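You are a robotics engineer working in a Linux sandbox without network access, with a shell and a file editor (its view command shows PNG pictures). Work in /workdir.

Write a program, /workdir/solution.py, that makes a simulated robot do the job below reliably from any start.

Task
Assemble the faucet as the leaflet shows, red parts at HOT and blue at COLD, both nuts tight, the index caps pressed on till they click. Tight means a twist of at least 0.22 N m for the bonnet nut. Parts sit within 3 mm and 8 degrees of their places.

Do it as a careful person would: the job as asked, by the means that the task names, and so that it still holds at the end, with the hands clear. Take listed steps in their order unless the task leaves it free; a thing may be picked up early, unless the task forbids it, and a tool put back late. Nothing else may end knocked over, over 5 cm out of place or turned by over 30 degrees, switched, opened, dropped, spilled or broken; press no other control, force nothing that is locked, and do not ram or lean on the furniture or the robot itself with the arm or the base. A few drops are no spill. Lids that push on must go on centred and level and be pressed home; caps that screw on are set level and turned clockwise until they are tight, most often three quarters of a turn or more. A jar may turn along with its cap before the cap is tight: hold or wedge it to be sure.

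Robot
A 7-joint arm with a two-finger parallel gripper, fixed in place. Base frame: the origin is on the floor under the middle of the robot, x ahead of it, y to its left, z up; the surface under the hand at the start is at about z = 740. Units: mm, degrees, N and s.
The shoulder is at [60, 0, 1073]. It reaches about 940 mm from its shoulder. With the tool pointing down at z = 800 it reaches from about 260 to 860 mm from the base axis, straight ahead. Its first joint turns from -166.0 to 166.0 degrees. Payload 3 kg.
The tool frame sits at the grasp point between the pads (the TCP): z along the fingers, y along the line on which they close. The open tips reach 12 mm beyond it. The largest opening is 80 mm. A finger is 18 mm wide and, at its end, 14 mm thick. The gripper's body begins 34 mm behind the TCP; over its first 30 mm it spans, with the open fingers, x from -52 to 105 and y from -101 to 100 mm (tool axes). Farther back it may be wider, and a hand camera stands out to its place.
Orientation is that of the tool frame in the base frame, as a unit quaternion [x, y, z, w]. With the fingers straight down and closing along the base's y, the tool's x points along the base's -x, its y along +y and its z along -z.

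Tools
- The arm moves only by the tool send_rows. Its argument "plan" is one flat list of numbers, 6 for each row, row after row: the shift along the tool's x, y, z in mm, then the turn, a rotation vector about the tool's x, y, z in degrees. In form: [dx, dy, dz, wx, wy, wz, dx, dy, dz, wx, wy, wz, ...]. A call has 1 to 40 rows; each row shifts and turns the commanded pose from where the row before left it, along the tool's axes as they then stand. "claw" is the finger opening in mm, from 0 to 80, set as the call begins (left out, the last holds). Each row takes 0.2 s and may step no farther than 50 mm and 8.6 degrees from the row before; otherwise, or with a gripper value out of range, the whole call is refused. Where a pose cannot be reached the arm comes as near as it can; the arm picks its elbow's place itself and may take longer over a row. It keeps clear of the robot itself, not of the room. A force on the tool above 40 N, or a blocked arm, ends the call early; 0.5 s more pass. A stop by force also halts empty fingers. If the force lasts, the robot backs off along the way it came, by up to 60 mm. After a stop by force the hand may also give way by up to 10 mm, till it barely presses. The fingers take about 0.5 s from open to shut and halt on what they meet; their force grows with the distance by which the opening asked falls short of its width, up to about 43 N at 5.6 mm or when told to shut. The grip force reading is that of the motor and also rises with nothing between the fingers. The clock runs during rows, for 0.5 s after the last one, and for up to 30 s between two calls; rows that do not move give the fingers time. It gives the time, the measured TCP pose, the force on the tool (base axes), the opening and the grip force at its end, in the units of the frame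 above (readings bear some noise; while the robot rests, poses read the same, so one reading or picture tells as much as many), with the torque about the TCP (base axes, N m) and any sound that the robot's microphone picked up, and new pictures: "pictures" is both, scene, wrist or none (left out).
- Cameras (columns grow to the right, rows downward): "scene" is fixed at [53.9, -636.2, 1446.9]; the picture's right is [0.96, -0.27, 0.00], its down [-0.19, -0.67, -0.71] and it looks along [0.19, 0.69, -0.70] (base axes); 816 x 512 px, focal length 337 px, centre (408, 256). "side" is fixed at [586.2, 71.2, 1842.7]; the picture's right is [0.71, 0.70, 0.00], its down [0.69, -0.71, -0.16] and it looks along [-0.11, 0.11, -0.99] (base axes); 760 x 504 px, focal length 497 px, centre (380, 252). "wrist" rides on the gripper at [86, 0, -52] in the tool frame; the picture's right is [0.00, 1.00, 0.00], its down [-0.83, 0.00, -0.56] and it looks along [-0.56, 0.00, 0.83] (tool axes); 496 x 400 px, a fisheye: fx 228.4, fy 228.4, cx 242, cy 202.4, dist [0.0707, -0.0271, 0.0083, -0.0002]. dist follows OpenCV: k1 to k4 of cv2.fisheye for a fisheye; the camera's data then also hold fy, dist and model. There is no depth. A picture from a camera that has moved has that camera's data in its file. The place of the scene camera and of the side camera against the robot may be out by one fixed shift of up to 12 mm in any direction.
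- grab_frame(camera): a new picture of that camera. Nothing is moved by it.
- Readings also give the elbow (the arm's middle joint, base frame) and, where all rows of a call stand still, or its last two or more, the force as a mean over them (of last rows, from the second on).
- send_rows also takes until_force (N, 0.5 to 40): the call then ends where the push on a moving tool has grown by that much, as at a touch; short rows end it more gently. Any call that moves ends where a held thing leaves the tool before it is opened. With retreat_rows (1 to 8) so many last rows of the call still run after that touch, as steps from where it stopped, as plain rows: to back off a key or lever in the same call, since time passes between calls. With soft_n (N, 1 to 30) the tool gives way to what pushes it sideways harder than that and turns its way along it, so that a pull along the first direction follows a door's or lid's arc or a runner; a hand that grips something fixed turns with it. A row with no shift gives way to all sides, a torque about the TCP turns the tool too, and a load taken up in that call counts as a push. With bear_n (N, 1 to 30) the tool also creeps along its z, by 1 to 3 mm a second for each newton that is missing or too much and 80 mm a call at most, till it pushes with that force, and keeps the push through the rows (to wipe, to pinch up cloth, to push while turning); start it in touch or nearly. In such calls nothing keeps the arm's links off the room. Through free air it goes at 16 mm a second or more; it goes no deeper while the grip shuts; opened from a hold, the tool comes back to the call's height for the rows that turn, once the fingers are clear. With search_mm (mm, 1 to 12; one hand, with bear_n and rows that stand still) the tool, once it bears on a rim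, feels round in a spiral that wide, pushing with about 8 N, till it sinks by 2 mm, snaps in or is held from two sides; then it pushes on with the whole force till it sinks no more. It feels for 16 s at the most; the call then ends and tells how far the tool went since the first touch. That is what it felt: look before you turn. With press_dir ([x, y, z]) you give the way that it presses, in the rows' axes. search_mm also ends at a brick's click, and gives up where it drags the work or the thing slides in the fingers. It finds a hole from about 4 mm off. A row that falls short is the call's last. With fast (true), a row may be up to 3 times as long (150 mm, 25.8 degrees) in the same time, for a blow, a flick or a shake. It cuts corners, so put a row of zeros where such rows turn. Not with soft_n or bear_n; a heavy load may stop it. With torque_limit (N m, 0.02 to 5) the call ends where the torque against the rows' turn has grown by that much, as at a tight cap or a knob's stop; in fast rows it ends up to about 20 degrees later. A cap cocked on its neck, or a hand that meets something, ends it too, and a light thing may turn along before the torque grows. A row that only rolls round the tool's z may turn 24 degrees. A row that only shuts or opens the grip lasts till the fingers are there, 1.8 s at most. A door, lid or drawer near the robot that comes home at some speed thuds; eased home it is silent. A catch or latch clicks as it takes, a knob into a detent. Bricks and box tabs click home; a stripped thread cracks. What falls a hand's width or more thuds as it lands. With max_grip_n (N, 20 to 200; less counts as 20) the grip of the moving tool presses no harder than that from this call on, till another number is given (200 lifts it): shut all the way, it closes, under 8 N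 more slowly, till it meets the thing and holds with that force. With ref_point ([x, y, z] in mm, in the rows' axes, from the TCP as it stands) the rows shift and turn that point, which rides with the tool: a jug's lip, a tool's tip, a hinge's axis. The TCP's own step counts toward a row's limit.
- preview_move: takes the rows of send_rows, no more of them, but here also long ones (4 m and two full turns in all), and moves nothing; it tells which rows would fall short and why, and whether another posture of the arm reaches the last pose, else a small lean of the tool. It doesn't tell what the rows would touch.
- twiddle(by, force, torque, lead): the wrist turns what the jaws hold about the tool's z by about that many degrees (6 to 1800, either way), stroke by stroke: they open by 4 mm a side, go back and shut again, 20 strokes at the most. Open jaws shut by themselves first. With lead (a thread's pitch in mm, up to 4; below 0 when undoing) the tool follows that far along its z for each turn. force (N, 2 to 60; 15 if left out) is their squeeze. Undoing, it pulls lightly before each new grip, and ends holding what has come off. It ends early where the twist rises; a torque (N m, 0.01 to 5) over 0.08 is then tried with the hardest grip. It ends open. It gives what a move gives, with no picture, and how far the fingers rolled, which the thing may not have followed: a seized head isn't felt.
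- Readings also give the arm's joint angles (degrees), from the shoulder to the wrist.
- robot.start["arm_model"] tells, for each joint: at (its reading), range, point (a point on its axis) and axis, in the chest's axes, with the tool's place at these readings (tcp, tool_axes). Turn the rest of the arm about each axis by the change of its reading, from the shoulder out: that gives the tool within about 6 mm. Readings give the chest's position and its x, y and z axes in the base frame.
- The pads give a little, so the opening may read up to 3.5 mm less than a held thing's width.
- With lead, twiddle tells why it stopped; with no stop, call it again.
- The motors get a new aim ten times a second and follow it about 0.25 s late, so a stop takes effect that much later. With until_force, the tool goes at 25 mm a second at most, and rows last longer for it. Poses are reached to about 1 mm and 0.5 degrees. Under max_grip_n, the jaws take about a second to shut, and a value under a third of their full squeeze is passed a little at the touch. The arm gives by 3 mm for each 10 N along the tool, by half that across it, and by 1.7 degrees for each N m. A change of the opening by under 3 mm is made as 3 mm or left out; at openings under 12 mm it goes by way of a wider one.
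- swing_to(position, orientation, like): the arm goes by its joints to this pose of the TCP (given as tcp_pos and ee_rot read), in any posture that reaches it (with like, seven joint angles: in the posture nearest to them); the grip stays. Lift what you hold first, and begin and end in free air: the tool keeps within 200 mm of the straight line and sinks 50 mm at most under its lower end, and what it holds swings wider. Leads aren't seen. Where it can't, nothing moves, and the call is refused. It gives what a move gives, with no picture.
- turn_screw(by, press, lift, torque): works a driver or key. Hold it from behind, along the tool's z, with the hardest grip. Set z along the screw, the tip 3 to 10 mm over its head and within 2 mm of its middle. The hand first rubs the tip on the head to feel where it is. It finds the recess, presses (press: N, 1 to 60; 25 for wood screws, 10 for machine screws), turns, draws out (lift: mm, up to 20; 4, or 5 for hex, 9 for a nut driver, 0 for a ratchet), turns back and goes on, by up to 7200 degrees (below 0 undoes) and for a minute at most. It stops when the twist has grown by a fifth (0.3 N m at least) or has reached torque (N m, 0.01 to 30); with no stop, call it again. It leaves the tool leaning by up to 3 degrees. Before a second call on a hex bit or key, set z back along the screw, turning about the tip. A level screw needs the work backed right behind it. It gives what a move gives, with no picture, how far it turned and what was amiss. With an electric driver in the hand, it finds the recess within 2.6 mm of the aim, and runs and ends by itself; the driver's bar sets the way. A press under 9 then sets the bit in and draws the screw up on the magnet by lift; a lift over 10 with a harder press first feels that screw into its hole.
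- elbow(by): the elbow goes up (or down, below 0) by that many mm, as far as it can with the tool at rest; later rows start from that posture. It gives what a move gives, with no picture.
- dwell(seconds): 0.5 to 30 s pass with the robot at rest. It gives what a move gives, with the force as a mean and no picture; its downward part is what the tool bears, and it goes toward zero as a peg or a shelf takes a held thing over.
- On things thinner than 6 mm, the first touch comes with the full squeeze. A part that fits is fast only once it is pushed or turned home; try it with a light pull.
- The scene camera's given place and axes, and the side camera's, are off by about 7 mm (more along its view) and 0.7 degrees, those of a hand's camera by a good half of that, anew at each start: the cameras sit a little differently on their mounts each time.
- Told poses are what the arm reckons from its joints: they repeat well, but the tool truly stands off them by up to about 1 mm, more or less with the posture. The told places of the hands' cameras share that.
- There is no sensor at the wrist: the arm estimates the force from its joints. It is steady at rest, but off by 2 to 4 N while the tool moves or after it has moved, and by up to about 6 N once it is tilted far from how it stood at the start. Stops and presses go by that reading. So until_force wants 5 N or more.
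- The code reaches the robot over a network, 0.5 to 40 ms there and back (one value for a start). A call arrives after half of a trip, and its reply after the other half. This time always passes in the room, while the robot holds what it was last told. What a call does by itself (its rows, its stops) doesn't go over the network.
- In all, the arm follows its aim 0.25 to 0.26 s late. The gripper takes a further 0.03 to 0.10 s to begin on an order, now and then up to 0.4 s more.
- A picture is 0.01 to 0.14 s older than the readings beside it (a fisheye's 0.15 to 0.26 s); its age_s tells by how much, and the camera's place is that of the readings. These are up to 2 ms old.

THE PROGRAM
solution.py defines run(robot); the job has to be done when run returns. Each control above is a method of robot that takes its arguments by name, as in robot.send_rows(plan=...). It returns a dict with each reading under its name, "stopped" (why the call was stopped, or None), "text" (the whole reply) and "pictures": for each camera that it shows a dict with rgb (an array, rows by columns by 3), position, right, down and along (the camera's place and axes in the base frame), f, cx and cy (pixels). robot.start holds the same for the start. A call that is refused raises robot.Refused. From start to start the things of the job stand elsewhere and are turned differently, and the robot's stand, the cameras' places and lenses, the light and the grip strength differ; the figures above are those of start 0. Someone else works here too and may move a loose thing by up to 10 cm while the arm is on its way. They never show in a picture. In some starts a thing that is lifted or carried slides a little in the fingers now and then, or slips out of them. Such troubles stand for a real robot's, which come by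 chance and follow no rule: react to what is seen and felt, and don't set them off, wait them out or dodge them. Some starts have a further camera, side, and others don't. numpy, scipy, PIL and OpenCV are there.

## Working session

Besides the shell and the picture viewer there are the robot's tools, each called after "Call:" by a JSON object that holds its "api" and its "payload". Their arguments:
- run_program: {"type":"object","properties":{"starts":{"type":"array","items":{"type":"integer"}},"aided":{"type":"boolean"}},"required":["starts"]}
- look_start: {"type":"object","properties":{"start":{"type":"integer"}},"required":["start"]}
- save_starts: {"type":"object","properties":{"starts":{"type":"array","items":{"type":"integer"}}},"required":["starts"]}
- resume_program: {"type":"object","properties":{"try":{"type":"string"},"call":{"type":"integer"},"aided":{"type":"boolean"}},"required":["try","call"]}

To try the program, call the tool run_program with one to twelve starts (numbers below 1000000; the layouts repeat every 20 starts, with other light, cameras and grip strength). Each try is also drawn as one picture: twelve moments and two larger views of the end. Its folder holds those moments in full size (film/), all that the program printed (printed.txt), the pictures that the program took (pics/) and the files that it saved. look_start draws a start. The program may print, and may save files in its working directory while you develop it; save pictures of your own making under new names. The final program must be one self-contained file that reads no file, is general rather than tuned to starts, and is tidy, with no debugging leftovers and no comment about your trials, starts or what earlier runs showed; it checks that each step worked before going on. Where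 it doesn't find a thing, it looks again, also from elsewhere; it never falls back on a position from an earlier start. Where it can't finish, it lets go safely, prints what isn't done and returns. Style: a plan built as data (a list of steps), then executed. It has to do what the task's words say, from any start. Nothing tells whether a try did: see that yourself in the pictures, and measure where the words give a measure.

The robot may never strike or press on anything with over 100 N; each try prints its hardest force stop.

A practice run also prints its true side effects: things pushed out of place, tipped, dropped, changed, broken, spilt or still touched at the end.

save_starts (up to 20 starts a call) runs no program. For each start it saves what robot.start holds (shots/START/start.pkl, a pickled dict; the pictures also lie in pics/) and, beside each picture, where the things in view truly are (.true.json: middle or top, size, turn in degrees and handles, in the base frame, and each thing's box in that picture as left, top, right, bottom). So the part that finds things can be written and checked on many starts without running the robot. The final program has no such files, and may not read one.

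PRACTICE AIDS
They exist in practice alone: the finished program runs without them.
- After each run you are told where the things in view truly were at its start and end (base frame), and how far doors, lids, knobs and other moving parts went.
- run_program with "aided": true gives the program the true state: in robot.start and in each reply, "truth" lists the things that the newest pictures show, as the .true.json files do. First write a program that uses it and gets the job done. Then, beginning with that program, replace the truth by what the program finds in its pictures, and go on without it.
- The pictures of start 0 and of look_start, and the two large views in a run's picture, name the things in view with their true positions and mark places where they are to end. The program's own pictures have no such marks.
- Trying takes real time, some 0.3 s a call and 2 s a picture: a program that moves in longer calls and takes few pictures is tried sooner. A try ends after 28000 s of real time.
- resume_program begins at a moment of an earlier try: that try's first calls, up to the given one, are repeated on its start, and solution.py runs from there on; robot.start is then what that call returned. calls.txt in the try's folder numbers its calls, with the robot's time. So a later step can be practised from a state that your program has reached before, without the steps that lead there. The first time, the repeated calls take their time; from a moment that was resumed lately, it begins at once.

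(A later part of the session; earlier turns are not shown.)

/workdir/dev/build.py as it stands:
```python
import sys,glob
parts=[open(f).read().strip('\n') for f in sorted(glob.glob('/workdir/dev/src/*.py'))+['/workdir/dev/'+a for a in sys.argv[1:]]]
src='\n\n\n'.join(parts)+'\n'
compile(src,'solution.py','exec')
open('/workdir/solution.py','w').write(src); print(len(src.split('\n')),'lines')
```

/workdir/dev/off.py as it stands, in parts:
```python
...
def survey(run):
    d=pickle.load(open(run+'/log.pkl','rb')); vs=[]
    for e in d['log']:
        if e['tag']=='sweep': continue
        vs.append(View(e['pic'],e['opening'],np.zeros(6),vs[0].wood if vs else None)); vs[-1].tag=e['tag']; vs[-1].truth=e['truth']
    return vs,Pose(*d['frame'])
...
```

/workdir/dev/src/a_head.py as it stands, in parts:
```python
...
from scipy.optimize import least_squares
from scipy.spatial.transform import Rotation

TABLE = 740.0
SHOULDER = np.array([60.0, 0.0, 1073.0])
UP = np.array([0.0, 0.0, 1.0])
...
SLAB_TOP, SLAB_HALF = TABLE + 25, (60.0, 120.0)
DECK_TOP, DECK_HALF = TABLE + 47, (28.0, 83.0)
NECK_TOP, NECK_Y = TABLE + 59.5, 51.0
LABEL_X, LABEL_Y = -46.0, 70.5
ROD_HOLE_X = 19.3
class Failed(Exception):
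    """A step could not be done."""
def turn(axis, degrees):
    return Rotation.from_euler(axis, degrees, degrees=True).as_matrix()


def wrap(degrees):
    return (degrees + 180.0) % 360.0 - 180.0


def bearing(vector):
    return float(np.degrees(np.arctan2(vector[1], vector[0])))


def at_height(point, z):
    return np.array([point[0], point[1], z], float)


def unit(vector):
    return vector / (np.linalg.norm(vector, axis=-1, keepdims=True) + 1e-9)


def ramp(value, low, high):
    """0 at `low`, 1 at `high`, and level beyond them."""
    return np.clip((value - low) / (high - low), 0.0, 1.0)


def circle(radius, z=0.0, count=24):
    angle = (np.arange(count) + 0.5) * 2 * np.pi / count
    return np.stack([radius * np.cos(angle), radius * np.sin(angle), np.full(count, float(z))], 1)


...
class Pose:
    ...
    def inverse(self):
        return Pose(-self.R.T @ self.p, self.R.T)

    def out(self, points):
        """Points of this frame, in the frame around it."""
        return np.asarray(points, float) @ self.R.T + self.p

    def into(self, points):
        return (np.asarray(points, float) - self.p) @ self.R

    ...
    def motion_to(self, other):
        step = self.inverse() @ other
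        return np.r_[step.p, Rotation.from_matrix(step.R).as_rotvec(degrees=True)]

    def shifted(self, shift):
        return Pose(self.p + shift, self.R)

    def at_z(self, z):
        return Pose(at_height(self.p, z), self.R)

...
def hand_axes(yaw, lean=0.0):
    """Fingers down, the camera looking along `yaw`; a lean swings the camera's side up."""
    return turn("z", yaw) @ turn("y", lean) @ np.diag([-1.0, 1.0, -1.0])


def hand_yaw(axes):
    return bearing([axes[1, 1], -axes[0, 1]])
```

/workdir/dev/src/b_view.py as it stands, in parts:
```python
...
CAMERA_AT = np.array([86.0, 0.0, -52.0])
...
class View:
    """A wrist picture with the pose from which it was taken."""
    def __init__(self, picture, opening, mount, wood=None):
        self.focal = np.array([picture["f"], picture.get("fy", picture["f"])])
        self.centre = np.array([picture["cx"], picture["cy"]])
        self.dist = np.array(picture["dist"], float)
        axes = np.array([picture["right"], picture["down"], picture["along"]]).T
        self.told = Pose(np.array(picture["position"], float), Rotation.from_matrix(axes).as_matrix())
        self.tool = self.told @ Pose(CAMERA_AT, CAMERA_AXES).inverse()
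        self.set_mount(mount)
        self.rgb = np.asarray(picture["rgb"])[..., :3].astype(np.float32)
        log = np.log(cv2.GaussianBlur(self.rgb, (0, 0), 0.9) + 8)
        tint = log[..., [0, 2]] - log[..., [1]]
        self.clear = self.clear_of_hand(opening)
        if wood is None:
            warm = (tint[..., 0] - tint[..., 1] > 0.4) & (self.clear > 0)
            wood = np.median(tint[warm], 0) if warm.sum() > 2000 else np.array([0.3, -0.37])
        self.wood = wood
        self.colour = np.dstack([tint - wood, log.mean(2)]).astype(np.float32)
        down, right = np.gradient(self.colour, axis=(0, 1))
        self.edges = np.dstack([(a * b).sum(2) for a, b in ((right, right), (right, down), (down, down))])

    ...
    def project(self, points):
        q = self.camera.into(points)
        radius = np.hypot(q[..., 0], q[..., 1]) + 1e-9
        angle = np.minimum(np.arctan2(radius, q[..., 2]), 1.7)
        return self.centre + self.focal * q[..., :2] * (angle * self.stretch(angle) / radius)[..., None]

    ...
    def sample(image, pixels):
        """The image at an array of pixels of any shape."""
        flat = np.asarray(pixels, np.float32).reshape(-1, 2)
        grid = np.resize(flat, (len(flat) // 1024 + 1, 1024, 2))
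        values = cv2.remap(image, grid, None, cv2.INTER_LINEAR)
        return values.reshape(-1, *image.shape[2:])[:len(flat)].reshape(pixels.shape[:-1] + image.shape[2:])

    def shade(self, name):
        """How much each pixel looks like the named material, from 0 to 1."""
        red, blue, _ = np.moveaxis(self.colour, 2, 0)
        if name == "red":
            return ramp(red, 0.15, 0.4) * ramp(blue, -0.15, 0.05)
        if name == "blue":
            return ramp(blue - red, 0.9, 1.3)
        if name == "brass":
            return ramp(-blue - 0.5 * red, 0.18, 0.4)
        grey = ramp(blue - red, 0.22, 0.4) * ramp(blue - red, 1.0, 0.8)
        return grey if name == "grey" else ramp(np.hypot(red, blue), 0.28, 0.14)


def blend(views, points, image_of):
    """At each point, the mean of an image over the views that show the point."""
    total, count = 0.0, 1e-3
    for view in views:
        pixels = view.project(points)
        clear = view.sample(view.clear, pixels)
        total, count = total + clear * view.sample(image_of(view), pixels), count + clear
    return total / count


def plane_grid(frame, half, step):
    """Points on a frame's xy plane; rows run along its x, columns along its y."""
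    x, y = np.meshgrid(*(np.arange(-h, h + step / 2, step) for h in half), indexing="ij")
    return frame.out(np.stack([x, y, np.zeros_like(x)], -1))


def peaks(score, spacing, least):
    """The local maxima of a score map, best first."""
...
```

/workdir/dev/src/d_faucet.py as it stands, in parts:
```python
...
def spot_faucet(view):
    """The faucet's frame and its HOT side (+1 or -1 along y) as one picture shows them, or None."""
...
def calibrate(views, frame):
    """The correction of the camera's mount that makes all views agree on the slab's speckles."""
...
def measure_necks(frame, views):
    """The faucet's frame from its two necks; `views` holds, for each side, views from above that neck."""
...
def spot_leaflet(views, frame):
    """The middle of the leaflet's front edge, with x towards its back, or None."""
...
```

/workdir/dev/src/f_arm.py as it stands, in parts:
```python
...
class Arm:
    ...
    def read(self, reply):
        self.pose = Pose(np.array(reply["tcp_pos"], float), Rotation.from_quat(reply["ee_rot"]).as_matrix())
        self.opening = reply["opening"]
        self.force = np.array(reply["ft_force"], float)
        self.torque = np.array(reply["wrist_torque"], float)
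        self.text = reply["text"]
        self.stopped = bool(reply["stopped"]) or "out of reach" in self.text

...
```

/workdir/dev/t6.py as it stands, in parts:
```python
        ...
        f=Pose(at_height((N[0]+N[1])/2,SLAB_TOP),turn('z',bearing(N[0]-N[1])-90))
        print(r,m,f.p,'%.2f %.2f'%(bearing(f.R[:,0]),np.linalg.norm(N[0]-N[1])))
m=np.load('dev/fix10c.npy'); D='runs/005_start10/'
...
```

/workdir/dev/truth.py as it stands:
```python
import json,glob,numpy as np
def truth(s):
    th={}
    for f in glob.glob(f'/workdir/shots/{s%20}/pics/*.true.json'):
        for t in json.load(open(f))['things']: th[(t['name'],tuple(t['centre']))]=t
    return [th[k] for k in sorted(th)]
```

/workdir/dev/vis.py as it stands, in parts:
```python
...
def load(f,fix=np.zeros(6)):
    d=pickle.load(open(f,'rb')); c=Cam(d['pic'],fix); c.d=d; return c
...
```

```bash
cd /workdir
cat > dev/src/c_shapes.py <<'E'
# ---------------------------------------------------------------- round things and their outlines

@dataclass(frozen=True)
class Kind:
    """A round thing, with its origin at the middle of its foot and z along its axis."""
    name: str
    profile: tuple  # (radius, height), from the foot up
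    rims: tuple = ()  # further circles that may show, as (radius, height)
    marks: tuple = ()  # (material, radius, height) of circles that lie in that material
    grip: float = 0.0  # the TCP's height over the foot when it is held upright
    bore: float = 0.0

    @property
    def height(self):
        return self.profile[-1][1]

    @property
    def radius(self):
        return max(radius for radius, _ in self.profile)

    @property
    def width(self):
        """Its width between the pads."""
        return 2 * float(self.radius_at(self.grip - np.arange(11)).max())

    def radius_at(self, heights):
        radii, levels = np.transpose(self.profile)
        return np.interp(heights, levels, radii, left=0, right=0)

    def surface(self):
        """Points on its mantle, no more than some 6 mm apart."""
        heights = np.r_[np.arange(0, self.height, 6), [z for _, z in self.profile]]
        return np.vstack([circle(r, z, int(r) + 4) for r, z in zip(self.radius_at(heights), heights)])

    def outline(self, eye):
        """Points on the edges that show from `eye`, and the edges' directions there."""
        points = [circle(radius, z, int(3 * radius) + 8) for radius, z in self.profile + self.rims]
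        directions = [unit(np.cross(UP, ring)) for ring in points]
        away = np.hypot(*eye[:2])
        for (low, high), side in product(zip(self.profile, self.profile[1:]), (-1, 1)):
            count = int((high[1] - low[1]) / 2 * away / np.linalg.norm(eye))
            if away > 2 * low[0] and count > 1:
                limb = turn("z", bearing(eye) + side * np.degrees(np.arccos(low[0] / away)))
                points.append(np.linspace(limb @ [low[0], 0, low[1]], limb @ [high[0], 0, high[1]], count + 2)[1:-1])
                directions.append(np.tile(unit(points[-1][1] - points[-1][0]), (count, 1)))
        points, directions = np.vstack(points), np.vstack(directions)
        sight = points[:, None] + unit(eye - points)[:, None] * np.arange(1, 90, 1.0)[:, None]
        radial = np.hypot(sight[..., 0], sight[..., 1])
        shown = ~((radial < self.radius_at(sight[..., 2]) - 0.2) & (radial > self.bore + 0.2)).any(1)
        return points[shown], directions[shown]


def cartridge(colour):
    return Kind(f"{colour} cartridge", ((9.5, 0), (9.5, 22), (4, 22.1), (4, 64)),
                marks=((colour, 7, 11), ("brass", 1.5, 56)), grip=50)


def cap(colour):
    return Kind(f"{colour} cap", ((9.4, 0), (9.4, 13), (7.9, 15)), marks=((colour, 5, 9),), grip=18.5)


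RED_CARTRIDGE, BLUE_CARTRIDGE, RED_CAP, BLUE_CAP = cartridge("red"), cartridge("blue"), cap("red"), cap("blue")
NUT = Kind("bonnet nut", ((18.1, 0), (18.1, 20)), ((4.8, 20),), (("brass", 13, 12),), grip=23.5)
COLLAR = Kind("collar", ((22.5, 0), (22.5, 26)), ((20, 26), (20, 0)), (("dark", 10, 22),), grip=30, bore=20)
KNOB = Kind("knob", ((22.5, 0), (25.2, 11), (25.2, 21), (21.3, 31), (17, 34)), ((10.2, 34),), (("grey", 18, 20),), grip=22)
ROD = Kind("lift rod", ((2, 0), (2, 76), (6.9, 76.1), (6.9, 89), (4.9, 91)), marks=(("grey", 3, 90),), grip=84)
ROD_BLOCK = Kind("rod block", ((36, 0), (36, 30), (18, 30.1)))
NECK = Kind("valve neck", ((13.6, 0), (13.6, NECK_TOP - DECK_TOP)), ((10.2, NECK_TOP - DECK_TOP),))


def outline_match(view, kind, pose, motions):
    """How well the picture's edges follow the outline, for each of these motions of the pose."""
    points, directions = kind.outline(pose.into(view.camera.p))
    pixels = view.project(pose.out(points))
    shown = view.sample(view.clear, pixels) > 0.99
    if shown.sum() < 10:
        return np.zeros(len(motions))
    a, b = unit(view.project(pose.out(points + 0.1 * directions)) - pixels)[shown].T
    turns = Rotation.from_rotvec(motions[:, 3:], degrees=True).as_matrix()
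    moved = points[shown] @ turns.transpose(0, 2, 1) + motions[:, None, :3]
    xx, xy, yy = np.moveaxis(view.sample(view.edges, view.project(pose.out(moved))), -1, 0)
    along = a * a * xx + 2 * a * b * xy + b * b * yy
    return np.mean(np.abs(xx + yy - along) ** 0.25 - np.abs(along) ** 0.25, 1)


def align(views, kind, pose, freedoms):
    """The pose whose outline fits the views best, and that fit's score.

    Each row of `freedoms` is a motion that the pose may make, at most, in either direction.
    """
    for scale, count in ((1.0, 25 if len(freedoms) < 3 else 15), (0.15, 9), (0.04, 7)):
        motions = np.array(list(product(np.linspace(-scale, scale, count), repeat=len(freedoms)))) @ freedoms
        scores = np.mean([outline_match(view, kind, pose, motions) for view in views], 0)
        pose = pose.moved(motions[np.argmax(scores)])
    return pose, scores.max()


def sideways(reach):
    return np.eye(6)[:2] * reach


def material_match(views, kind, pose):
    """How much the least convincing of the kind's marks shows its material."""
    return min(blend(views, pose.out(circle(radius, z)), material).mean() for material, radius, z in kind.marks)
E
python - <<'E'
p='/workdir/dev/src/b_view.py'
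s=open(p).read()
i=s.index('    def shade(self, name):'); j=s.index('def blend(')
s=s[:i].rstrip()+'''

    def shows(self, points):
        return self.sample(self.clear, self.project(points)) > 0.5


def shades_of(colour, clear):
    """How much each pixel looks like each material, from 0 to 1."""
    red, blue, light = np.moveaxis(colour, 2, 0)
    wood = ramp(np.hypot(red, blue), 0.28, 0.14)
    weight = wood * clear + 1e-4
    wood_light = cv2.GaussianBlur(light * weight, (0, 0), 25) / cv2.GaussianBlur(weight, (0, 0), 25)
    return {"red": ramp(red, 0.15, 0.4) * ramp(blue, -0.15, 0.05),
            "blue": ramp(blue - red, 0.9, 1.3),
            "brass": ramp(-blue - 0.5 * red, 0.18, 0.4),
            "grey": ramp(blue - red, 0.22, 0.4) * ramp(blue - red, 1.0, 0.8),
            "dark": ramp(wood_light - light, 0.15, 0.45),
            "wood": wood}


'''+s[j:]
s=s.replace('''def blend(views, points, image_of):
    """At each point, the mean of an image over the views that show the point."""''','''def blend(views, points, material):
    """How much each point looks like the material, over the views that show it."""''')
s=s.replace("view.sample(image_of(view), pixels)","view.sample(view.shades[material], pixels)")
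s=s.replace('''        down, right = np.gradient''','''        self.shades = shades_of(self.colour, self.clear)
        down, right = np.gradient''')
open(p,'w').write(s)
p='/workdir/dev/src/d_faucet.py'
s=open(p).read()
import re
s=re.sub(r'view\.shade\(("\w+")\)',r'view.shades[\1]',s)
s=s.replace('lambda view: view.shades["grey"]','"grey"')
open(p,'w').write(s)
E
cat > dev/t10.py <<'E'
from off import *
import time
NAMES={'red valve cartridge':RED_CARTRIDGE,'blue valve cartridge':BLUE_CARTRIDGE,'red index cap':RED_CAP,'blue index cap':BLUE_CAP,'bonnet nut':NUT,'chrome collar':COLLAR,'acrylic knob':KNOB,'lift rod':ROD}
KS=[RED_CARTRIDGE,RED_CAP,BLUE_CARTRIDGE,BLUE_CAP,NUT,COLLAR,KNOB,ROD]
R={}
for r in sorted(glob.glob('runs/015_*')):
    vs,f=survey(r); m=calibrate(vs,f); s=int(r.split('start')[1])
    for t in truth(s):
        if t['name'] not in NAMES: continue
        k0=NAMES[t['name']]
        for k in KS:
            p=Pose(at_height(t['centre'],745 if k is ROD else 740))
            use=[v for v in vs[:4] if v.shows(p.out([0,0,k.height/2])) and np.linalg.norm(v.camera.p[:2]-p.p[:2])<420]
            q,sc=align(use,k,p,sideways(8)); R.setdefault((k0.name,k.name),[]).append((sc,material_match(use,k,q),*(q.p-p.p)[:2],len(use)))
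for (a,b),x in sorted(R.items()):
    x=np.array(x)
    if a==b: print(a,'SELF',x.min(0),x.max(0))
    elif (x[:,0]*x[:,1]).max()>.015: print('    ',a,'as',b,x.max(0)[:2],(x[:,0]*x[:,1]).max().round(3))
E
python dev/t10.py
```

```text
blue cap SELF [ 0.24  0.71 -1.33 -0.97  3.  ] [0.28 1.   0.37 0.3  3.  ]
     blue cap as lift rod [0.03 1.  ] 0.032
     blue cartridge as blue cap [0.17 1.  ] 0.136
blue cartridge SELF [ 0.13  0.52 -1.07 -1.44  1.  ] [0.21 0.88 0.37 0.47 4.  ]
     blue cartridge as collar [0.04 0.47] 0.018
bonnet nut SELF [ 0.17  0.89 -0.97 -1.33  1.  ] [0.28 1.   1.03 0.41 3.  ]
     bonnet nut as collar [0.12 0.24] 0.021
collar SELF [ 0.14  0.45 -3.18 -5.23  1.  ] [0.22 1.   1.53 2.11 4.  ]
     collar as knob [0.2  0.33] 0.044
knob SELF [ 0.11  0.96 -0.97 -1.44  2.  ] [0.16 1.   0.56 1.25 4.  ]
     knob as lift rod [0.05 1.  ] 0.047
lift rod SELF [ 0.07  0.76  0.3  -2.11  3.  ] [0.11 0.93 1.23 0.86 3.  ]
     red cap as lift rod [0.25 0.5 ] 0.03
red cap SELF [ 0.21  0.82 -0.26 -0.77  3.  ] [0.26 1.   0.47 1.03 3.  ]
     red cartridge as lift rod [0.07 1.  ] 0.046
     red cartridge as red cap [0.15 0.97] 0.132
red cartridge SELF [ 0.16  0.52 -0.97 -1.33  3.  ] [0.21 0.86 1.33 0.56 4.  ]
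```

```bash
cd /workdir; python - <<'E'
p='/workdir/dev/src/c_shapes.py'
s=open(p).read()
s=s.replace('marks=((colour, 5, 9),), grip=18.5','marks=((colour, 5, 9), (colour, 2, 14)), grip=18.5')
s=s.replace('marks=(("grey", 3, 90),), grip=84','marks=(("grey", 3, 90), ("wood", 14, 90)), grip=84')
s=s.replace('''    bore: float = 0.0

''','''    bore: float = 0.0
    rest: float = TABLE  # the height of its foot while it waits on the table

''')
s=s.replace('''ROD = Kind("lift rod", ((2, 0), (2, 76), (6.9, 76.1), (6.9, 89), (4.9, 91)), marks=(("grey", 3, 90), ("wood", 14, 90)), grip=84)''','''ROD = Kind("lift rod", ((2, 0), (2, 76), (6.9, 76.1), (6.9, 89), (4.9, 91)),
           marks=(("grey", 3, 90), ("wood", 14, 90)), grip=84, rest=TABLE + 5)''')
s+='''

@dataclass(eq=False)
class Thing:
    kind: Kind
    pose: Pose

    @property
    def middle(self):
        return self.pose.out([0, 0, self.kind.height / 2])

    def points(self):
        return self.pose.out(self.kind.surface())


def recognise(views, kind, pose, freedoms):
    """The thing of this kind near the pose, or None, and how convincing it is."""
    pose, outline = align(views, kind, pose, freedoms)
    material = material_match(views, kind, pose)
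    return (Thing(kind, pose) if outline > 0.06 and material > 0.35 else None), outline * material


def find_standing(views, grid, free, wanted, known):
    """The wanted kinds that stand on the `free` cells of a table grid, apart from the known things."""
    step = np.linalg.norm(grid[0, 1] - grid[0, 0])

    def around(material, radius, z):
        size = int(radius / step) + 1
        x, y = np.mgrid[-size:size + 1, -size:size + 1] * step
        ring = ramp(np.abs(np.hypot(x, y) - radius), step, 0)
        return cv2.filter2D(blend(views, grid + z * UP, material), -1, ring / ring.sum())

    found = []
    for kind in sorted(set(wanted), key=SEARCH_ORDER.index):
        lift = kind.rest - TABLE
        likely = np.min([around(material, radius, lift + z) for material, radius, z in kind.marks], 0)
        likely = cv2.GaussianBlur(likely * ramp(around("wood", kind.radius + 14, 0), 0.15, 0.5), (0, 0), 1) * free
        candidates = []
        for cell in peaks(likely, 9, 0.2)[:12]:
            pose = Pose(grid[cell] + lift * UP)
            near = [view for view in views if view.shows(pose.p + kind.height / 2 * UP)
                    and np.linalg.norm((view.camera.p - pose.p)[:2]) < 430]
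            if near:
                candidates.append(recognise(near, kind, pose, sideways(10)))
        for thing, _ in sorted(candidates, key=lambda candidate: -candidate[1]):
            if thing and sum(other.kind is kind for other in found) < wanted.count(kind) and all(
                    np.linalg.norm((thing.middle - other.middle)[:2]) > kind.radius + other.kind.radius - 4
                    for other in found + known):
                found.append(thing)
    return found
'''
s=s.replace('''

def outline_match''','''SEARCH_ORDER = (RED_CARTRIDGE, BLUE_CARTRIDGE, NUT, KNOB, RED_CAP, BLUE_CAP, COLLAR, ROD)  # the most distinct first


def outline_match''',1).replace("NECK_TOP - DECK_TOP),))\nSEARCH","NECK_TOP - DECK_TOP),))\nSEARCH")
open(p,'w').write(s)
E
grep -n -B2 -A2 "^SEARCH_ORDER" dev/src/c_shapes.py
cat > dev/src/e_scene.py <<'E'
# ---------------------------------------------------------------- room for the hand

def sheet(corner, along, across, spacing):
    """Points that cover a parallelogram."""
    a, b = (np.linspace(0, 1, int(np.linalg.norm(side) / spacing) + 2) for side in (along, across))
    return (np.array(corner) + a[:, None, None] * along + b[:, None] * across).reshape(-1, 3)


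def faucet_points(frame):
    """Points on the upper faces of the slab, the deck, the spout and the necks."""
    faces = [sheet([-x, -y, z], [2 * x, 0, 0], [0, 2 * y, 0], 8)
             for (x, y), z in ((SLAB_HALF, SLAB_TOP), (DECK_HALF, DECK_TOP), ((12, 140), TABLE + 8))]
    faces.append(sheet([9, -15, NECK_TOP - 4], [-122, 0, 19.5], [0, 30, 0], 6))
    faces += [circle(14, NECK_TOP) + [0, y, 0] for y in (-NECK_Y, NECK_Y)]
    return frame.at_z(0).out(np.vstack(faces))


def leaflet_points(edge):
    """Points on the leaflet's sloping face and the sides of its stand, with a margin."""
    faces = [sheet([-10, -218, 0], [193, 0, 265], [0, 436, 0], 14)]
    faces += [sheet([-10 + run, y, 0], [0, 0, run * 265 / 193], [14, 0, 0], 14) for run in range(20, 200, 28) for y in (-218, 218)]
    return edge.out(np.vstack(faces))


def hand_boxes(opening):
    """Boxes, as two corners in the tool frame, that hold the fingers, the gripper, the camera and the flange."""
    fingers = [[[-9, side * opening / 2, z], [9, side * (opening / 2 + thickness), z + 23]]
               for side in (-1, 1) for z, thickness in ((-11, 14), (-34, 27))]
    return np.array(fingers + [[[-52, -101, -100], [32, 101, -34]], [[32, -35, -100], [105, 35, -34]],
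                               [[-65, -65, -260], [65, 65, -100]]], float)


def wrist_centre(pose):
    """The wrist lies 207 mm behind the TCP and 88 mm aside, towards the shoulder."""
    flange = pose.out([0, 0, -207])
    inward = SHOULDER - flange
    return flange + 88 * unit(inward - (inward @ pose.R[:, 2]) * pose.R[:, 2])


def clearance(points, pose, opening, load=None):
    """The least gap between the hand at this pose and the table or the points.

    `load` is the held thing, with its pose in the tool frame.
    """
    boxes = hand_boxes(opening)
    centres, halves = boxes.mean(1), np.abs(boxes[:, 1] - boxes[:, 0]) / 2
    gaps = [np.min(pose.out(centres)[:, 2] - halves @ np.abs(pose.R[2])) - TABLE]
    local = pose.into(points)
    local = local[np.abs(local[:, :2]).max(1) < 140]
    if len(local):
        gaps.append(np.linalg.norm(np.maximum(np.abs(local[:, None] - centres) - halves, 0), axis=2).min())
    wrist = wrist_centre(pose)
    across = unit(np.cross(pose.R[:, 2], SHOULDER - wrist))
    for ball in (wrist - 65 * across, wrist + 65 * across, wrist + 110 * unit(SHOULDER + 80 * UP - wrist)):
        gaps.append(np.linalg.norm(points - ball, axis=1).min() - 65)
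    if load and len(local):
        x, y, z = load.pose.into(local).T
        beyond = np.maximum([np.hypot(x, y) - load.kind.radius, np.abs(z - load.kind.height / 2) - load.kind.height / 2], 0)
        gaps.append(np.linalg.norm(beyond, axis=0).min())
    return min(gaps)
E
cat >> dev/off.py <<'E'
NAMES={'red valve cartridge':RED_CARTRIDGE,'blue valve cartridge':BLUE_CARTRIDGE,'red index cap':RED_CAP,'blue index cap':BLUE_CAP,'bonnet nut':NUT,'chrome collar':COLLAR,'acrylic knob':KNOB,'lift rod':ROD}
ALL=[RED_CARTRIDGE,BLUE_CARTRIDGE,NUT,NUT,COLLAR,COLLAR,KNOB,KNOB,RED_CAP,BLUE_CAP,ROD]
E
cat > dev/t11.py <<'E'
from off import *
import time
for r in sorted(glob.glob('runs/015_*')):
    vs,f=survey(r); s=int(r.split('start')[1])
    for it in range(2):
        m=calibrate(vs,f); f=measure_necks(f,{1:vs[4::2],-1:vs[5::2]})
    l=spot_leaflet(vs[:4],f)
    t=time.time()
    grid=plane_grid(Pose(at_height(f.out([30,0,0]),TABLE),f.R),(300,570),3)
    free=(np.abs(f.into(grid)[...,:2])>SLAB_HALF).any(-1)&(np.abs(l.into(grid)[...,:2]-[96,0])>(96,210)).any(-1)
    F=find_standing(vs[:4],grid,free,ALL,[])
    out=[]
    for th in F:
        d=min(np.linalg.norm(th.pose.p[:2]-t_['centre'][:2]) for t_ in truth(s) if NAMES.get(t_['name']) is th.kind); out.append('%s %.1f'%(th.kind.name[-6:],d))
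    print(s,len(F),out,'%.1fs'%(time.time()-t))
E
python dev/t11.py
```

```text
69-ROD_BLOCK = Kind("rod block", ((36, 0), (36, 30), (18, 30.1)))
70-NECK = Kind("valve neck", ((13.6, 0), (13.6, NECK_TOP - DECK_TOP)), ((10.2, NECK_TOP - DECK_TOP),))
71:SEARCH_ORDER = (RED_CARTRIDGE, BLUE_CARTRIDGE, NUT, KNOB, RED_CAP, BLUE_CAP, COLLAR, ROD)  # the most distinct first
72-
73-
0 11 ['tridge 1.9', 'tridge 0.4', 'et nut 1.1', 'et nut 0.9', 'knob 0.7', 'knob 1.4', 'ed cap 0.6', 'ue cap 1.1', 'collar 3.5', 'collar 0.7', 'ft rod 2.3'] 2.7s
14 11 ['tridge 0.6', 'tridge 0.5', 'et nut 0.9', 'et nut 1.3', 'knob 1.0', 'knob 1.1', 'ed cap 0.4', 'ue cap 0.5', 'collar 4.6', 'collar 4.2', 'ft rod 0.7'] 2.6s
18 11 ['tridge 0.4', 'tridge 1.0', 'et nut 1.0', 'et nut 1.5', 'knob 0.8', 'knob 0.9', 'ed cap 0.6', 'ue cap 1.3', 'collar 1.3', 'collar 5.9', 'ft rod 1.3'] 3.0s
3 11 ['tridge 0.7', 'tridge 0.5', 'et nut 0.8', 'et nut 0.8', 'knob 0.5', 'knob 0.6', 'ed cap 1.0', 'ue cap 1.2', 'collar 2.5', 'collar 1.3', 'ft rod 0.4'] 2.9s
6 11 ['tridge 1.0', 'tridge 1.3', 'et nut 1.0', 'et nut 1.1', 'knob 0.3', 'knob 1.5', 'ed cap 0.3', 'ue cap 0.9', 'collar 0.6', 'collar 2.4', 'ft rod 1.2'] 2.4s
8 11 ['tridge 1.4', 'tridge 1.1', 'et nut 0.4', 'et nut 0.3', 'knob 0.6', 'knob 0.5', 'ed cap 0.5', 'ue cap 1.0', 'collar 1.2', 'collar 0.8', 'ft rod 1.0'] 2.3s
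```

```bash
cd /workdir; cat > dev/src/f_arm.py <<'E'
# ---------------------------------------------------------------- the arm

TWISTS = (-60.0, 190.0)  # the hand's yaw against the arm's bearing, as far as the wrist turns freely
REST = [0.0] * 6


def azimuth(point):
    return bearing(point - SHOULDER)


def twist(pose):
    middle = np.mean(TWISTS)
    return wrap(hand_yaw(pose.R) - azimuth(pose.p) - middle) + middle


def within_reach(pose):
    return np.linalg.norm(wrist_centre(pose) - SHOULDER) < 712


def drawn_in(pose, radius):
    """The pose, brought no farther than `radius` from the arm's first axis."""
    outward = at_height(pose.p - SHOULDER, 0)
    return pose.shifted(-unit(outward) * max(np.linalg.norm(outward) - radius, 0))


def camera_at(point, yaw):
    return Pose(point - hand_axes(yaw) @ CAMERA_AT, hand_axes(yaw))


def between(start, goal, step, swing):
    """Poses along the straight way to `goal`, turning the way round that the wrist allows."""
    roll = twist(goal) - twist(start) + wrap(azimuth(goal.p) - azimuth(start.p))
    rest = Rotation.from_matrix((turn("z", roll) @ start.R).T @ goal.R).as_rotvec()
    angle = np.hypot(roll, np.degrees(np.linalg.norm(rest)))
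    count = int(np.ceil(max(np.linalg.norm(goal.p - start.p) / step, angle / swing, 1)))
    return [Pose(start.p + t * (goal.p - start.p), turn("z", t * roll) @ start.R @ Rotation.from_rotvec(t * rest).as_matrix())
            for t in np.arange(1, count + 1) / count]


class Arm:
    """Moves to poses in the base frame, and keeps the newest readings."""

    def __init__(self, robot):
        self.robot = robot
        self.read(robot.start)
        self.aim = self.pose

    def read(self, reply):
        self.pose = Pose(np.array(reply["tcp_pos"], float), Rotation.from_quat(reply["ee_rot"]).as_matrix())
        self.opening = reply["opening"]
        self.force = np.array(reply["ft_force"], float)
        self.torque = np.array(reply["wrist_torque"], float)
        self.elbow = np.array(reply["elbow"], float)
        self.text = reply["text"]
        self.stopped = bool(reply["stopped"]) or "out of reach" in self.text
        return reply

    def send(self, rows, **options):
        return self.read(self.robot.send_rows(plan=[float(value) for row in rows for value in row], **options))

    def move(self, *goals, step=45.0, swing=8.0, **options):
        """Go to the goals in turn. False where the arm was stopped on the way."""
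        poses = [self.aim]
        for goal in goals:
            if np.abs(poses[-1].motion_to(goal)).max() > 0.01:
                poses += poses[1:][-1:] + between(poses[-1], goal, step, swing)
        rows = [a.motion_to(b) for a, b in zip(poses, poses[1:])] or [REST]
        for first in range(0, len(rows), 40):
            self.send(rows[first:first + 40], **options)
            if self.stopped:
                self.aim = self.pose
                return False
        self.aim = poses[-1]
        return True

    def lower(self, z, step=2.0, force=6.0):
        """Go straight down to z, or till something is touched. True at a touch."""
        above = self.aim
        if self.move(above.at_z(z), step=step, until_force=force):
            return False
        if "row's line" in self.text:
            self.aim = above.at_z(self.pose.p[2])
        return True

    def grip(self, opening, **options):
        self.send([REST] * 3, claw=float(opening), **options)

    def picture(self):
        """A wrist picture, taken once the hand has come to rest."""
        return self.send([REST], pictures="wrist")["pictures"]["wrist"]

    def settle(self):
        """In free air, bring the reckoned aim halfway to the measured pose."""
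        self.aim = self.aim.moved(self.aim.motion_to(self.pose) / 2)

    def raise_elbow(self):
        """Bring the elbow back over the line from shoulder to wrist, if it has swung aside."""
        aside = unit(np.cross(UP, wrist_centre(self.pose) - SHOULDER))
        if abs((self.elbow - SHOULDER) @ aside) > 90:
            self.read(self.robot.elbow(by=200))
E
cat > dev/src/g_bench.py <<'E'
# ---------------------------------------------------------------- looking and moving at the bench

LOOK_HEIGHT = TABLE + 192  # of the camera, for a close look; the fingertips then clear the finished faucet
SURVEY_HEIGHT = TABLE + 340


class Bench:
    """What is known of the table, and the arm's safe ways over it."""

    def __init__(self, robot, parts):
        self.arm = Arm(robot)
        self.mount, self.wood = np.zeros(6), None
        self.faucet = self.leaflet = self.hot_side = self.block = None
        self.fixtures = np.zeros((0, 3))
        self.wanted = list(parts)  # the kinds that are not fitted yet
        self.loose, self.fitted = [], []
        self.held = None  # the thing in the hand, with its pose in the tool frame

    def look(self):
        view = View(self.arm.picture(), self.arm.opening, self.mount, self.wood)
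        self.arm.settle()
        return view

    def look_from(self, pose):
        self.travel(pose)
        return self.look()

    def over_table(self, x, y, z, yaw=0.0):
        """The pose that puts the camera over a place given in the faucet's frame."""
        return drawn_in(camera_at(at_height(self.faucet.out([x, y, 0]), z), bearing(self.faucet.R[:, 0]) + yaw), 770)

    def obstacles(self, without=None):
        things = self.loose + self.fitted + [self.block]
        return np.vstack([self.fixtures] + [thing.points() for thing in things if thing and thing is not without])

    def roomiest(self, poses, opening, without=None, load=None, least=4.0):
        """Of the reachable poses, the one with ample room that needs the least turning; or None."""
        points, now = self.obstacles(without), twist(self.arm.aim)
        rated = [(clearance(points, pose, opening, load), pose) for pose in poses
                 if within_reach(pose) and TWISTS[0] <= twist(pose) <= TWISTS[1]]
        rated = [(min(gap, 16) - 0.01 * abs(twist(pose) - now), pose) for gap, pose in rated if gap >= least]
        return max(rated, key=lambda pair: pair[0])[1] if rated else None

    def way_to(self, goal):
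        """Poses to pass on the way: up, across by the lowest and shortest clear route, and down."""
        start, points = self.arm.aim, self.obstacles()
        if not len(points):
            return [goal]
        for rise, radius in sorted(product(range(0, 270, 30), (900, 740, 640, 540)), key=lambda way: way[0] - way[1] / 4):
            up, over = (pose.at_z(max(start.p[2], goal.p[2]) + rise) for pose in (start, goal))
            way = [up, drawn_in(up, radius), drawn_in(over, radius), over]
            poses = (pose for a, b in zip(way, way[1:]) for pose in between(a, b, 20, 10))
            if all(within_reach(pose) and clearance(points, pose, self.arm.opening, self.held) > 10 for pose in poses):
                return way + [goal]
        raise Failed("there is no clear way for the hand")

    def travel(self, goal, **options):
        arrived = self.arm.move(*self.way_to(goal), **options)
        self.check_hold()
        if not arrived:
            raise Failed("the arm was stopped on its way")

    def check_hold(self):
        if self.held and self.arm.opening < self.held.kind.width / 2:
            name, self.held = self.held.kind.name, None
            raise Failed(f"the {name} slipped out of the fingers")

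    def find_faucet(self):
        """Spot the faucet, from the start pose or on a sweep round the robot, and confirm it from above."""
        arm = self.arm
        found = spot_faucet(View(arm.robot.start["pictures"]["wrist"], arm.opening, self.mount))
        arm.move(arm.aim.at_z(max(arm.aim.p[2], SURVEY_HEIGHT - 20)), claw=80)
        for sweep in (None, 20, 60, -25, 100, -65, 0, 40, 80):
            if sweep is not None:
                place = at_height(SHOULDER + turn("z", sweep) @ [450, 0, 0], SURVEY_HEIGHT + 20)
                found = spot_faucet(self.look_from(Pose(place, hand_axes(sweep))))
            if found:
                self.faucet = found[0]
                view = self.look_from(self.over_table(-110, 0, SURVEY_HEIGHT))
                found = spot_faucet(view)
            if found:
                (self.faucet, self.hot_side), self.wood = found, view.wood
                return view
        raise Failed("the faucet is nowhere to be seen")

    def map_table(self):
        """Find the faucet, calibrate the camera on it, and find the leaflet and the loose parts."""
        wide = [self.find_faucet()]
        wide += [self.look_from(self.over_table(-170, y, z)) for y, z in
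                 ((300, SURVEY_HEIGHT), (-300, SURVEY_HEIGHT), (0, SURVEY_HEIGHT - 80))]
        self.leaflet = spot_leaflet(wide, self.faucet)
        self.note_fixtures()
        close = {1: [], -1: []}
        for side, yaw in ((1, -45), (-1, 5), (1, 135), (-1, 185)):
            neck = at_height(self.faucet.out([0, side * NECK_Y, 0]), LOOK_HEIGHT)
            close[side].append(self.look_from(camera_at(neck, azimuth(neck) + yaw)))
        for _ in range(2):
            self.mount = calibrate(wide + close[1] + close[-1], self.faucet)
            self.faucet = measure_necks(self.faucet, close)
        self.leaflet = spot_leaflet(wide, self.faucet)
        self.note_fixtures()
        self.note_parts(wide)

    def note_fixtures(self):
        self.fixtures = np.vstack([faucet_points(self.faucet)] + ([leaflet_points(self.leaflet)] if self.leaflet else []))

    def on_bare_table(self, points, margin=0.0):
        bare = (np.abs(self.faucet.into(points)[..., :2]) > np.add(SLAB_HALF, margin)).any(-1)
        if self.leaflet:
            bare &= (np.abs(self.leaflet.into(points)[..., :2] - [96, 0]) > np.add((96, 210), margin)).any(-1)
        return bare

    def note_parts(self, views):
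        grid = plane_grid(Pose(at_height(self.faucet.out([30, 0, 0]), TABLE), self.faucet.R), (300, 570), 3)
        self.loose = find_standing(views, grid, self.on_bare_table(grid), self.wanted, [])
        for thing in self.loose:
            if thing.kind is ROD:
                self.block = Thing(ROD_BLOCK, thing.pose.at_z(TABLE))

    def survey(self, round_=0):
        """Look the table over again, from other places in each round."""
        x, shift, yaw = ((-170, 0, 0), (-40, 60, 60), (-200, -60, 0))[round_ % 3]
        self.note_parts([self.look_from(self.over_table(x, y + shift, SURVEY_HEIGHT, yaw)) for y in (300, 0, -300)])
E
cat > dev/src/h_work.py <<'E'
# ---------------------------------------------------------------- the work

YAWS = range(0, 360, 10)
PALM_LIMIT = TABLE + 79.5  # the lowest TCP height at which the palm clears a seated cartridge's stem


def holding(thing, yaw, lean):
    """The hand's pose for gripping a standing thing."""
    axes = hand_axes(yaw, lean)
    pose = Pose(thing.pose.out([0, 0, thing.kind.grip - 6]) - 6 * axes[:, 2], axes)
    lowest = pose.out([[-9, 0, 12], [9, 0, 12]])[:, 2].min()
    return pose.shifted(max(thing.pose.p[2] + 5 - lowest, 0) * UP)


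class Worker(Bench):
    """Fetches the parts and fits them."""

    def find(self, kind):
        """A loose thing of this kind, measured from straight above."""
        for round_ in range(4):
            for thing in sorted((t for t in self.loose if t.kind is kind), key=lambda t: np.linalg.norm(t.pose.p - self.faucet.p)):
                if self.measure(thing):
                    return thing
            self.survey(round_)
        raise Failed(f"no {kind.name} is to be seen")

    def measure(self, thing):
        for _ in range(3):
            above = at_height(thing.pose.p, LOOK_HEIGHT)
            poses = ([drawn_in(camera_at(above + rise * UP, yaw), radius) for yaw in YAWS]
                     for radius in (900, 780) for rise in (0, 60))
            pose = next(filter(None, (self.roomiest(choice, 80, least=12) for choice in poses)), None)
            if pose is None:
                return False
            seen, _ = recognise([self.look_from(pose)], thing.kind, thing.pose, sideways(12))
            if seen is None:
                return False
            moved, thing.pose = np.linalg.norm(seen.pose.p - thing.pose.p), seen.pose
            if moved < 7:
                return True
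        return False

    def pick(self, thing):
        """Grip the thing, with the hand as upright as reach and room allow, and lift it clear."""
        arm, kind = self.arm, thing.kind
        opening = kind.width + 14
        grasps = (self.roomiest([holding(thing, yaw, lean * way) for yaw in YAWS for way in {1, -1 if lean else 1}], opening, thing)
                  for lean in (0, 15, 25, 35, 45))
        grasp = next(filter(None, grasps), None)
        if grasp is None:
            raise Failed(f"there is no room to grip the {kind.name}")
        top = thing.points()[:, 2].max()
        view = self.look_from(grasp.at_z(top + 32), claw=opening)
        seen, _ = recognise([view], kind, thing.pose, sideways(8))
        if seen is None or np.linalg.norm(seen.pose.p - thing.pose.p) > 6:
            raise Failed(f"the {kind.name} is no longer where it was")
        if arm.lower(grasp.p[2], step=4):
            arm.move(arm.aim.at_z(top + 32))
            raise Failed(f"the hand met something on its way down to the {kind.name}")
        arm.grip(0)
        if abs(arm.opening - kind.width + 1) > 4:
            arm.grip(opening)
            arm.move(arm.aim.at_z(top + 32))
            raise Failed(f"the fingers did not close on the {kind.name}")
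        self.loose.remove(thing)
        in_hand = arm.pose.inverse() @ thing.pose
        self.held = Thing(kind, in_hand.shifted([0, -in_hand.p[1], 0]))
        self.gripped_view = self.look()
        arm.move(arm.aim.shifted(45 * UP), step=15)
        self.check_hold()

    def placing(self, foot):
        """The hand's poses that stand the held thing upright on `foot`."""
        return [Pose(foot, turn("z", yaw)) @ self.held.pose.inverse() for yaw in YAWS]

    def let_go(self, rise):
        kind = self.held.kind
        thing = Thing(kind, self.arm.pose @ self.held.pose)
        self.arm.grip(kind.width + 12)
        self.held = None
        self.arm.move(self.arm.aim.shifted(rise * UP), step=20)
        return thing

    def set_down(self):
        """Stand the held thing on the nearest free spot that the upright hand reaches well."""
        kind, here = self.held.kind, self.arm.pose.p
        spots = plane_grid(Pose(at_height(self.faucet.out([-70, 0, 0]), TABLE), self.faucet.R), (120, 380), 20).reshape(-1, 3)
        spots = spots[np.abs(np.linalg.norm((spots - SHOULDER)[:, :2], axis=1) - 560) < 150]
        gaps = cKDTree(self.obstacles()[:, :2]).query(spots[:, :2])[0] - kind.radius
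        for index in np.argsort(np.linalg.norm(spots - here, axis=1) - 8 * np.minimum(gaps, 60))[:20]:
            pose = self.roomiest(self.placing(spots[index]), kind.width + 12, load=self.held)
            if pose:
                self.travel(pose.shifted(20 * UP))
                self.arm.lower(pose.p[2] - 8)
                self.check_hold()
                thing = self.let_go(kind.height + 25)
                self.loose.append(Thing(kind, Pose(at_height(thing.pose.p, TABLE))))
                return
        raise Failed(f"there is no free spot for the {kind.name}")

    def fetch(self, kind):
        """Have a part of this kind upright in the upright hand."""
        for _ in range(4):
            self.arm.raise_elbow()
            self.pick(self.find(kind))
            if self.held.pose.tilt > 176:
                return
            self.set_down()
        raise Failed(f"the {kind.name} cannot be gripped straight")

    def place_of(self, step):
        x, y = {"HOT": (0, self.hot_side * NECK_Y), "COLD": (0, -self.hot_side * NECK_Y), "middle": (ROD_HOLE_X, 0)}[step.place]
        return at_height(self.faucet.out([x, y, 0]), step.foot)

    def fit(self, step):
        """Fetch the part and lower it into its place."""
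        arm, kind, place = self.arm, step.kind, self.place_of(step)
        self.fetch(kind)
        seat = self.roomiest([pose.at_z(max(pose.p[2], PALM_LIMIT)) for pose in self.placing(place)], kind.width + 12, least=1)
        if seat is None:
            raise Failed(f"there is no room for the hand at {step.place}")
        to_tcp = self.placing(place)[0].p[2] - place[2]
        self.travel(seat.at_z(step.mouth + to_tcp + 14))
        self.carried_view = self.look()
        bottom = max(step.foot + to_tcp - 2, PALM_LIMIT)
        arm.move(seat.at_z(arm.aim.p[2] - 8))
        arm.lower(bottom)
        if arm.pose.p[2] > seat.p[2] + 2:
            arm.send([REST] * 2, bear_n=8, search_mm=4)
            arm.aim = arm.pose
            if arm.pose.p[2] > seat.p[2] + 2:
                arm.lower(bottom)
        self.check_hold()
        if arm.pose.p[2] > seat.p[2] + 2:
            raise Failed(f"the {kind.name} does not go into its place")
        self.let_go(TABLE + 145 - arm.aim.p[2])
        self.fitted.append(Thing(kind, Pose(place)))
        self.wanted.remove(kind)

    def tighten(self, step):
        """Screw the nut down in strokes, till its twist is enough."""
        arm, place = self.arm, at_height(self.place_of(step), PALM_LIMIT)
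        start, end = (Pose(place, hand_axes(azimuth(place) + yaw)) for yaw in (TWISTS[1] - 10, TWISTS[0] + 20))
        self.travel(start.shifted(40 * UP), claw=NUT.width + 10)
        arm.lower(place[2], step=4)
        for stroke in range(7):
            arm.move(start, swing=20)
            arm.grip(0, max_grip_n=35)
            arm.move(end, swing=10, torque_limit=0.45)
            loaded = arm.torque[2]
            arm.grip(NUT.width + 10)
            print('stroke', stroke, '%.2f %.2f' % (loaded, loaded - arm.torque[2]), 'twist %.0f z %.1f' % (twist(arm.pose), arm.pose.p[2]))
        arm.move(arm.aim.shifted(65 * UP), max_grip_n=200)

    def press(self, step):
        """Press the cap with the closed fingertips till it clicks."""
        arm, top = self.arm, self.place_of(step) + (step.kind.height + 12) * UP
        self.travel(self.roomiest([Pose(top + 14 * UP, hand_axes(yaw)) for yaw in YAWS], 0), claw=0)
        arm.lower(top[2] - 4, force=5)
        for _ in range(10):
            arm.move(arm.aim.shifted(-UP))
            if "snap" in arm.text:
                break
        arm.move(arm.aim.at_z(top[2] + 16))


@dataclass(frozen=True)
class Step:
    action: str
    kind: Kind
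    place: str
    foot: float  # the height of the part's foot once the step is done
    mouth: float = 0.0  # the height at which its foot first meets what takes it


PLAN = [
    Step("fit", RED_CARTRIDGE, "HOT", DECK_TOP, NECK_TOP),
    Step("fit", BLUE_CARTRIDGE, "COLD", DECK_TOP, NECK_TOP),
    Step("fit", NUT, "HOT", DECK_TOP + 12, STEM_TOP),
    Step("tighten", NUT, "HOT", DECK_TOP + 8),
    Step("fit", NUT, "COLD", DECK_TOP + 12, STEM_TOP),
    Step("tighten", NUT, "COLD", DECK_TOP + 8),
    Step("fit", COLLAR, "HOT", DECK_TOP, STEM_TOP),
    Step("fit", COLLAR, "COLD", DECK_TOP, STEM_TOP),
    Step("fit", KNOB, "HOT", DECK_TOP + 28, STEM_TOP),
    Step("fit", KNOB, "COLD", DECK_TOP + 28, STEM_TOP),
    Step("fit", RED_CAP, "HOT", DECK_TOP + 59, STEM_TOP),
    Step("press", RED_CAP, "HOT", DECK_TOP + 57),
    Step("fit", BLUE_CAP, "COLD", DECK_TOP + 59, STEM_TOP),
    Step("press", BLUE_CAP, "COLD", DECK_TOP + 57),
    Step("fit", ROD, "middle", SLAB_TOP, DECK_TOP + 3),
]


def run(robot):
    worker = Worker(robot, [step.kind for step in PLAN if step.action == "fit"])
    worker.map_table()
    for step in PLAN:
        for attempt in range(3):
            try:
                getattr(worker, step.action)(step)
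                break
            except Failed as trouble:
                print(f"{step.action} {step.kind.name} at {step.place}: {trouble}")
                if worker.held:
                    worker.arm.move(worker.arm.aim.shifted(80 * UP))
                    worker.set_down()
        else:
            return
E
python - <<'E'
p='/workdir/dev/src/a_head.py'
s=open(p).read()
s=s.replace("from scipy.spatial.transform","from scipy.spatial import cKDTree\nfrom scipy.spatial.transform")
s=s.replace("LABEL_X, LABEL_Y","STEM_TOP = DECK_TOP + 64\nLABEL_X, LABEL_Y")
open(p,'w').write(s)
p='/workdir/dev/src/g_bench.py'
s=open(p).read()
s=s.replace('''    def look_from(self, pose):
        self.travel(pose)''','''    def look_from(self, pose, **options):
        self.travel(pose, **options)''')
open(p,'w').write(s)
E
cat > dev/log.py <<'E'
import pickle, sys, traceback, builtins
_run = run
def run(robot):
    np.set_printoptions(suppress=True, precision=1, linewidth=200)
    STD=('time_s','tcp_pos','ee_rot','ft_force','wrist_torque','opening','grasp_force','joint angles','elbow','joints allow','chest','mean force','stops so far')
    NM={'red valve cartridge':RED_CARTRIDGE,'blue valve cartridge':BLUE_CARTRIDGE,'red index cap':RED_CAP,'blue index cap':BLUE_CAP,'bonnet nut':NUT,'chrome collar':COLLAR,'acrylic knob':KNOB,'lift rod':ROD}
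    out=open('log.txt','w'); calls=[]; W=[]; state={}
    def note(*a): builtins.print(*a,file=out); out.flush()
    def both(*a): builtins.print('[%d]'%(len(calls)-1),*a); note('**',*a)
    globals()['print']=both
    init=Bench.__init__
    def init2(self,*a): W.append(self); init(self,*a)
    Bench.__init__=init2
    read=Arm.read
    def read2(self,r):
        read(self,r); w=W[0]; f=sys._getframe(1); st=[]
        while f:
            if f.f_code.co_filename==read.__code__.co_filename and f.f_code.co_name not in('run','send','read2','picture','<genexpr>','<listcomp>'): st.append(f.f_code.co_name)
            f=f.f_back
        ex=[l[:150].replace('the force on the tool changed by as much as was asked','touch').split('; the commanded')[0] for l in r['text'].split('\n') if not l.startswith(STD)]
        h=getattr(w,'held',None); hs=''
        if h and r.get('truth'):
            want=self.pose.out(h.middle); c=[t for t in r['truth'] if NM.get(t['name']) is h.kind]
            if c:
                t=min(c,key=lambda t:np.linalg.norm(t['centre']-want)); d=self.pose.into(t['centre'])-h.middle
                hs='held %s off %s tilt %s'%(h.kind.name,d,t['tilt'])
                if state.get('h') is h and (np.linalg.norm(d-state['d'])>2.2 or abs(t['tilt']-state['t'])>2.5): builtins.print('[%d] SLIDE'%len(calls),'<'.join(st),hs,'was',state['d'],state['t'],'z %.0f'%self.pose.p[2])
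                state.update(h=h,d=d,t=t['tilt'])
        note(len(calls),'%.1f'%r['time_s'],'<'.join(st),self.pose.p,'tw %.0f ln %.0f'%(twist(self.pose),180-self.pose.tilt),'o %.1f/%.0f'%(r['opening'],r['grasp_force']),'F',self.force,'Tz %.2f'%self.torque[2],'q3 %.0f'%r['joint angles'][2],hs,'|'.join(ex))
        odd=[e for e in ex if not e.endswith('touch') and 'snap' not in e and 'tighten' not in st or 'heard' in e and 'snap' not in e or 'limit at' in e]
        if odd: builtins.print('[%d]'%len(calls),'<'.join(st[-2:]),self.pose.p,'|'.join(odd))
        pic=(r.get('pictures') or {}).get('wrist')
        calls.append(dict(st=st,t=r['time_s'],p=self.pose.p,R=self.pose.R,opening=r['opening'],truth=r.get('truth'),text=ex,held=h and (h.kind.name,h.pose.p,h.pose.R),
            pic=pic and dict(pic,rgb=cv2.imencode('.png',np.asarray(pic['rgb']))[1])))
        return r
    Arm.read=read2
    try: _run(robot)
    except Exception: builtins.print(traceback.format_exc()[-900:])
    w=W[0]
    pickle.dump(dict(calls=calls,mount=w.mount,wood=w.wood,frame=w.faucet and (w.faucet.p,w.faucet.R),leaflet=w.leaflet and (w.leaflet.p,w.leaflet.R)),open('log.pkl','wb'))
E
python dev/build.py log.py; df -h /workdir | tail -1; du -sh runs
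```

```text
1043 lines
/dev/vda        252G  1.7G   80G   3% /
264M	runs
```

Call:
{"api": "run_program", "payload": {"starts": [25], "aided": true}}

```text
start 25: the program ran to its end; ended at 67 s after 43 calls; force stops 0; side effects: none; picture: runs/018_start25/film.png
truly, at the start (base frame, mm): red valve cartridge middle [119.0, 687.0, 772.0], turned 78.0 degrees; chrome collar middle [-75.0, 642.0, 753.0], turned 14.0 degrees; acrylic knob middle [477.0, 312.0, 757.0], turned 55.0 degrees; blue valve cartridge middle [243.0, 421.0, 772.0], turned -146.0 degrees; chrome collar middle [347.0, 341.0, 753.0], turned -2.0 degrees; acrylic knob middle [627.0, 367.0, 757.0], turned 178.0 degrees; lift rod middle [531.0, 120.0, 790.0], turned -28.0 degrees; bonnet nut middle [99.0, 593.0, 750.0], turned 120.0 degrees; red index cap middle [521.0, 243.0, 747.0], turned -53.0 degrees; bonnet nut middle [234.0, 665.0, 750.0], turned 106.0 degrees; blue index cap middle [325.0, 240.0, 747.0], turned -117.0 degrees; rod block middle [529.0, 119.0, 755.0], turned -28.0 degrees
truly, at the end (base frame, mm): red valve cartridge middle [318.0, 516.0, 819.0], turned 58.0 degrees; chrome collar middle [-75.0, 642.0, 753.0], turned 14.0 degrees; acrylic knob middle [477.0, 312.0, 757.0], turned 55.0 degrees; blue valve cartridge middle [243.0, 421.0, 772.0], turned -146.0 degrees; chrome collar middle [347.0, 341.0, 753.0], turned -2.0 degrees; acrylic knob middle [627.0, 367.0, 757.0], turned 178.0 degrees; lift rod middle [531.0, 120.0, 790.0], turned -28.0 degrees; bonnet nut middle [99.0, 593.0, 750.0], turned 120.0 degrees; red index cap middle [521.0, 243.0, 747.0], turned -53.0 degrees; bonnet nut middle [234.0, 665.0, 750.0], turned 106.0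 degrees; blue index cap middle [325.0, 240.0, 747.0], turned -117.0 degrees; leaflet middle [467.0, 698.0, 873.0], turned -47.0 degrees; rod block middle [529.0, 119.0, 755.0], turned -28.0 degrees
[35] fit blue cartridge at COLD: the blue cartridge is no longer where it was
[39] fit blue cartridge at COLD: the blue cartridge is no longer where it was
[43] fit blue cartridge at COLD: the blue cartridge is no longer where it was
```

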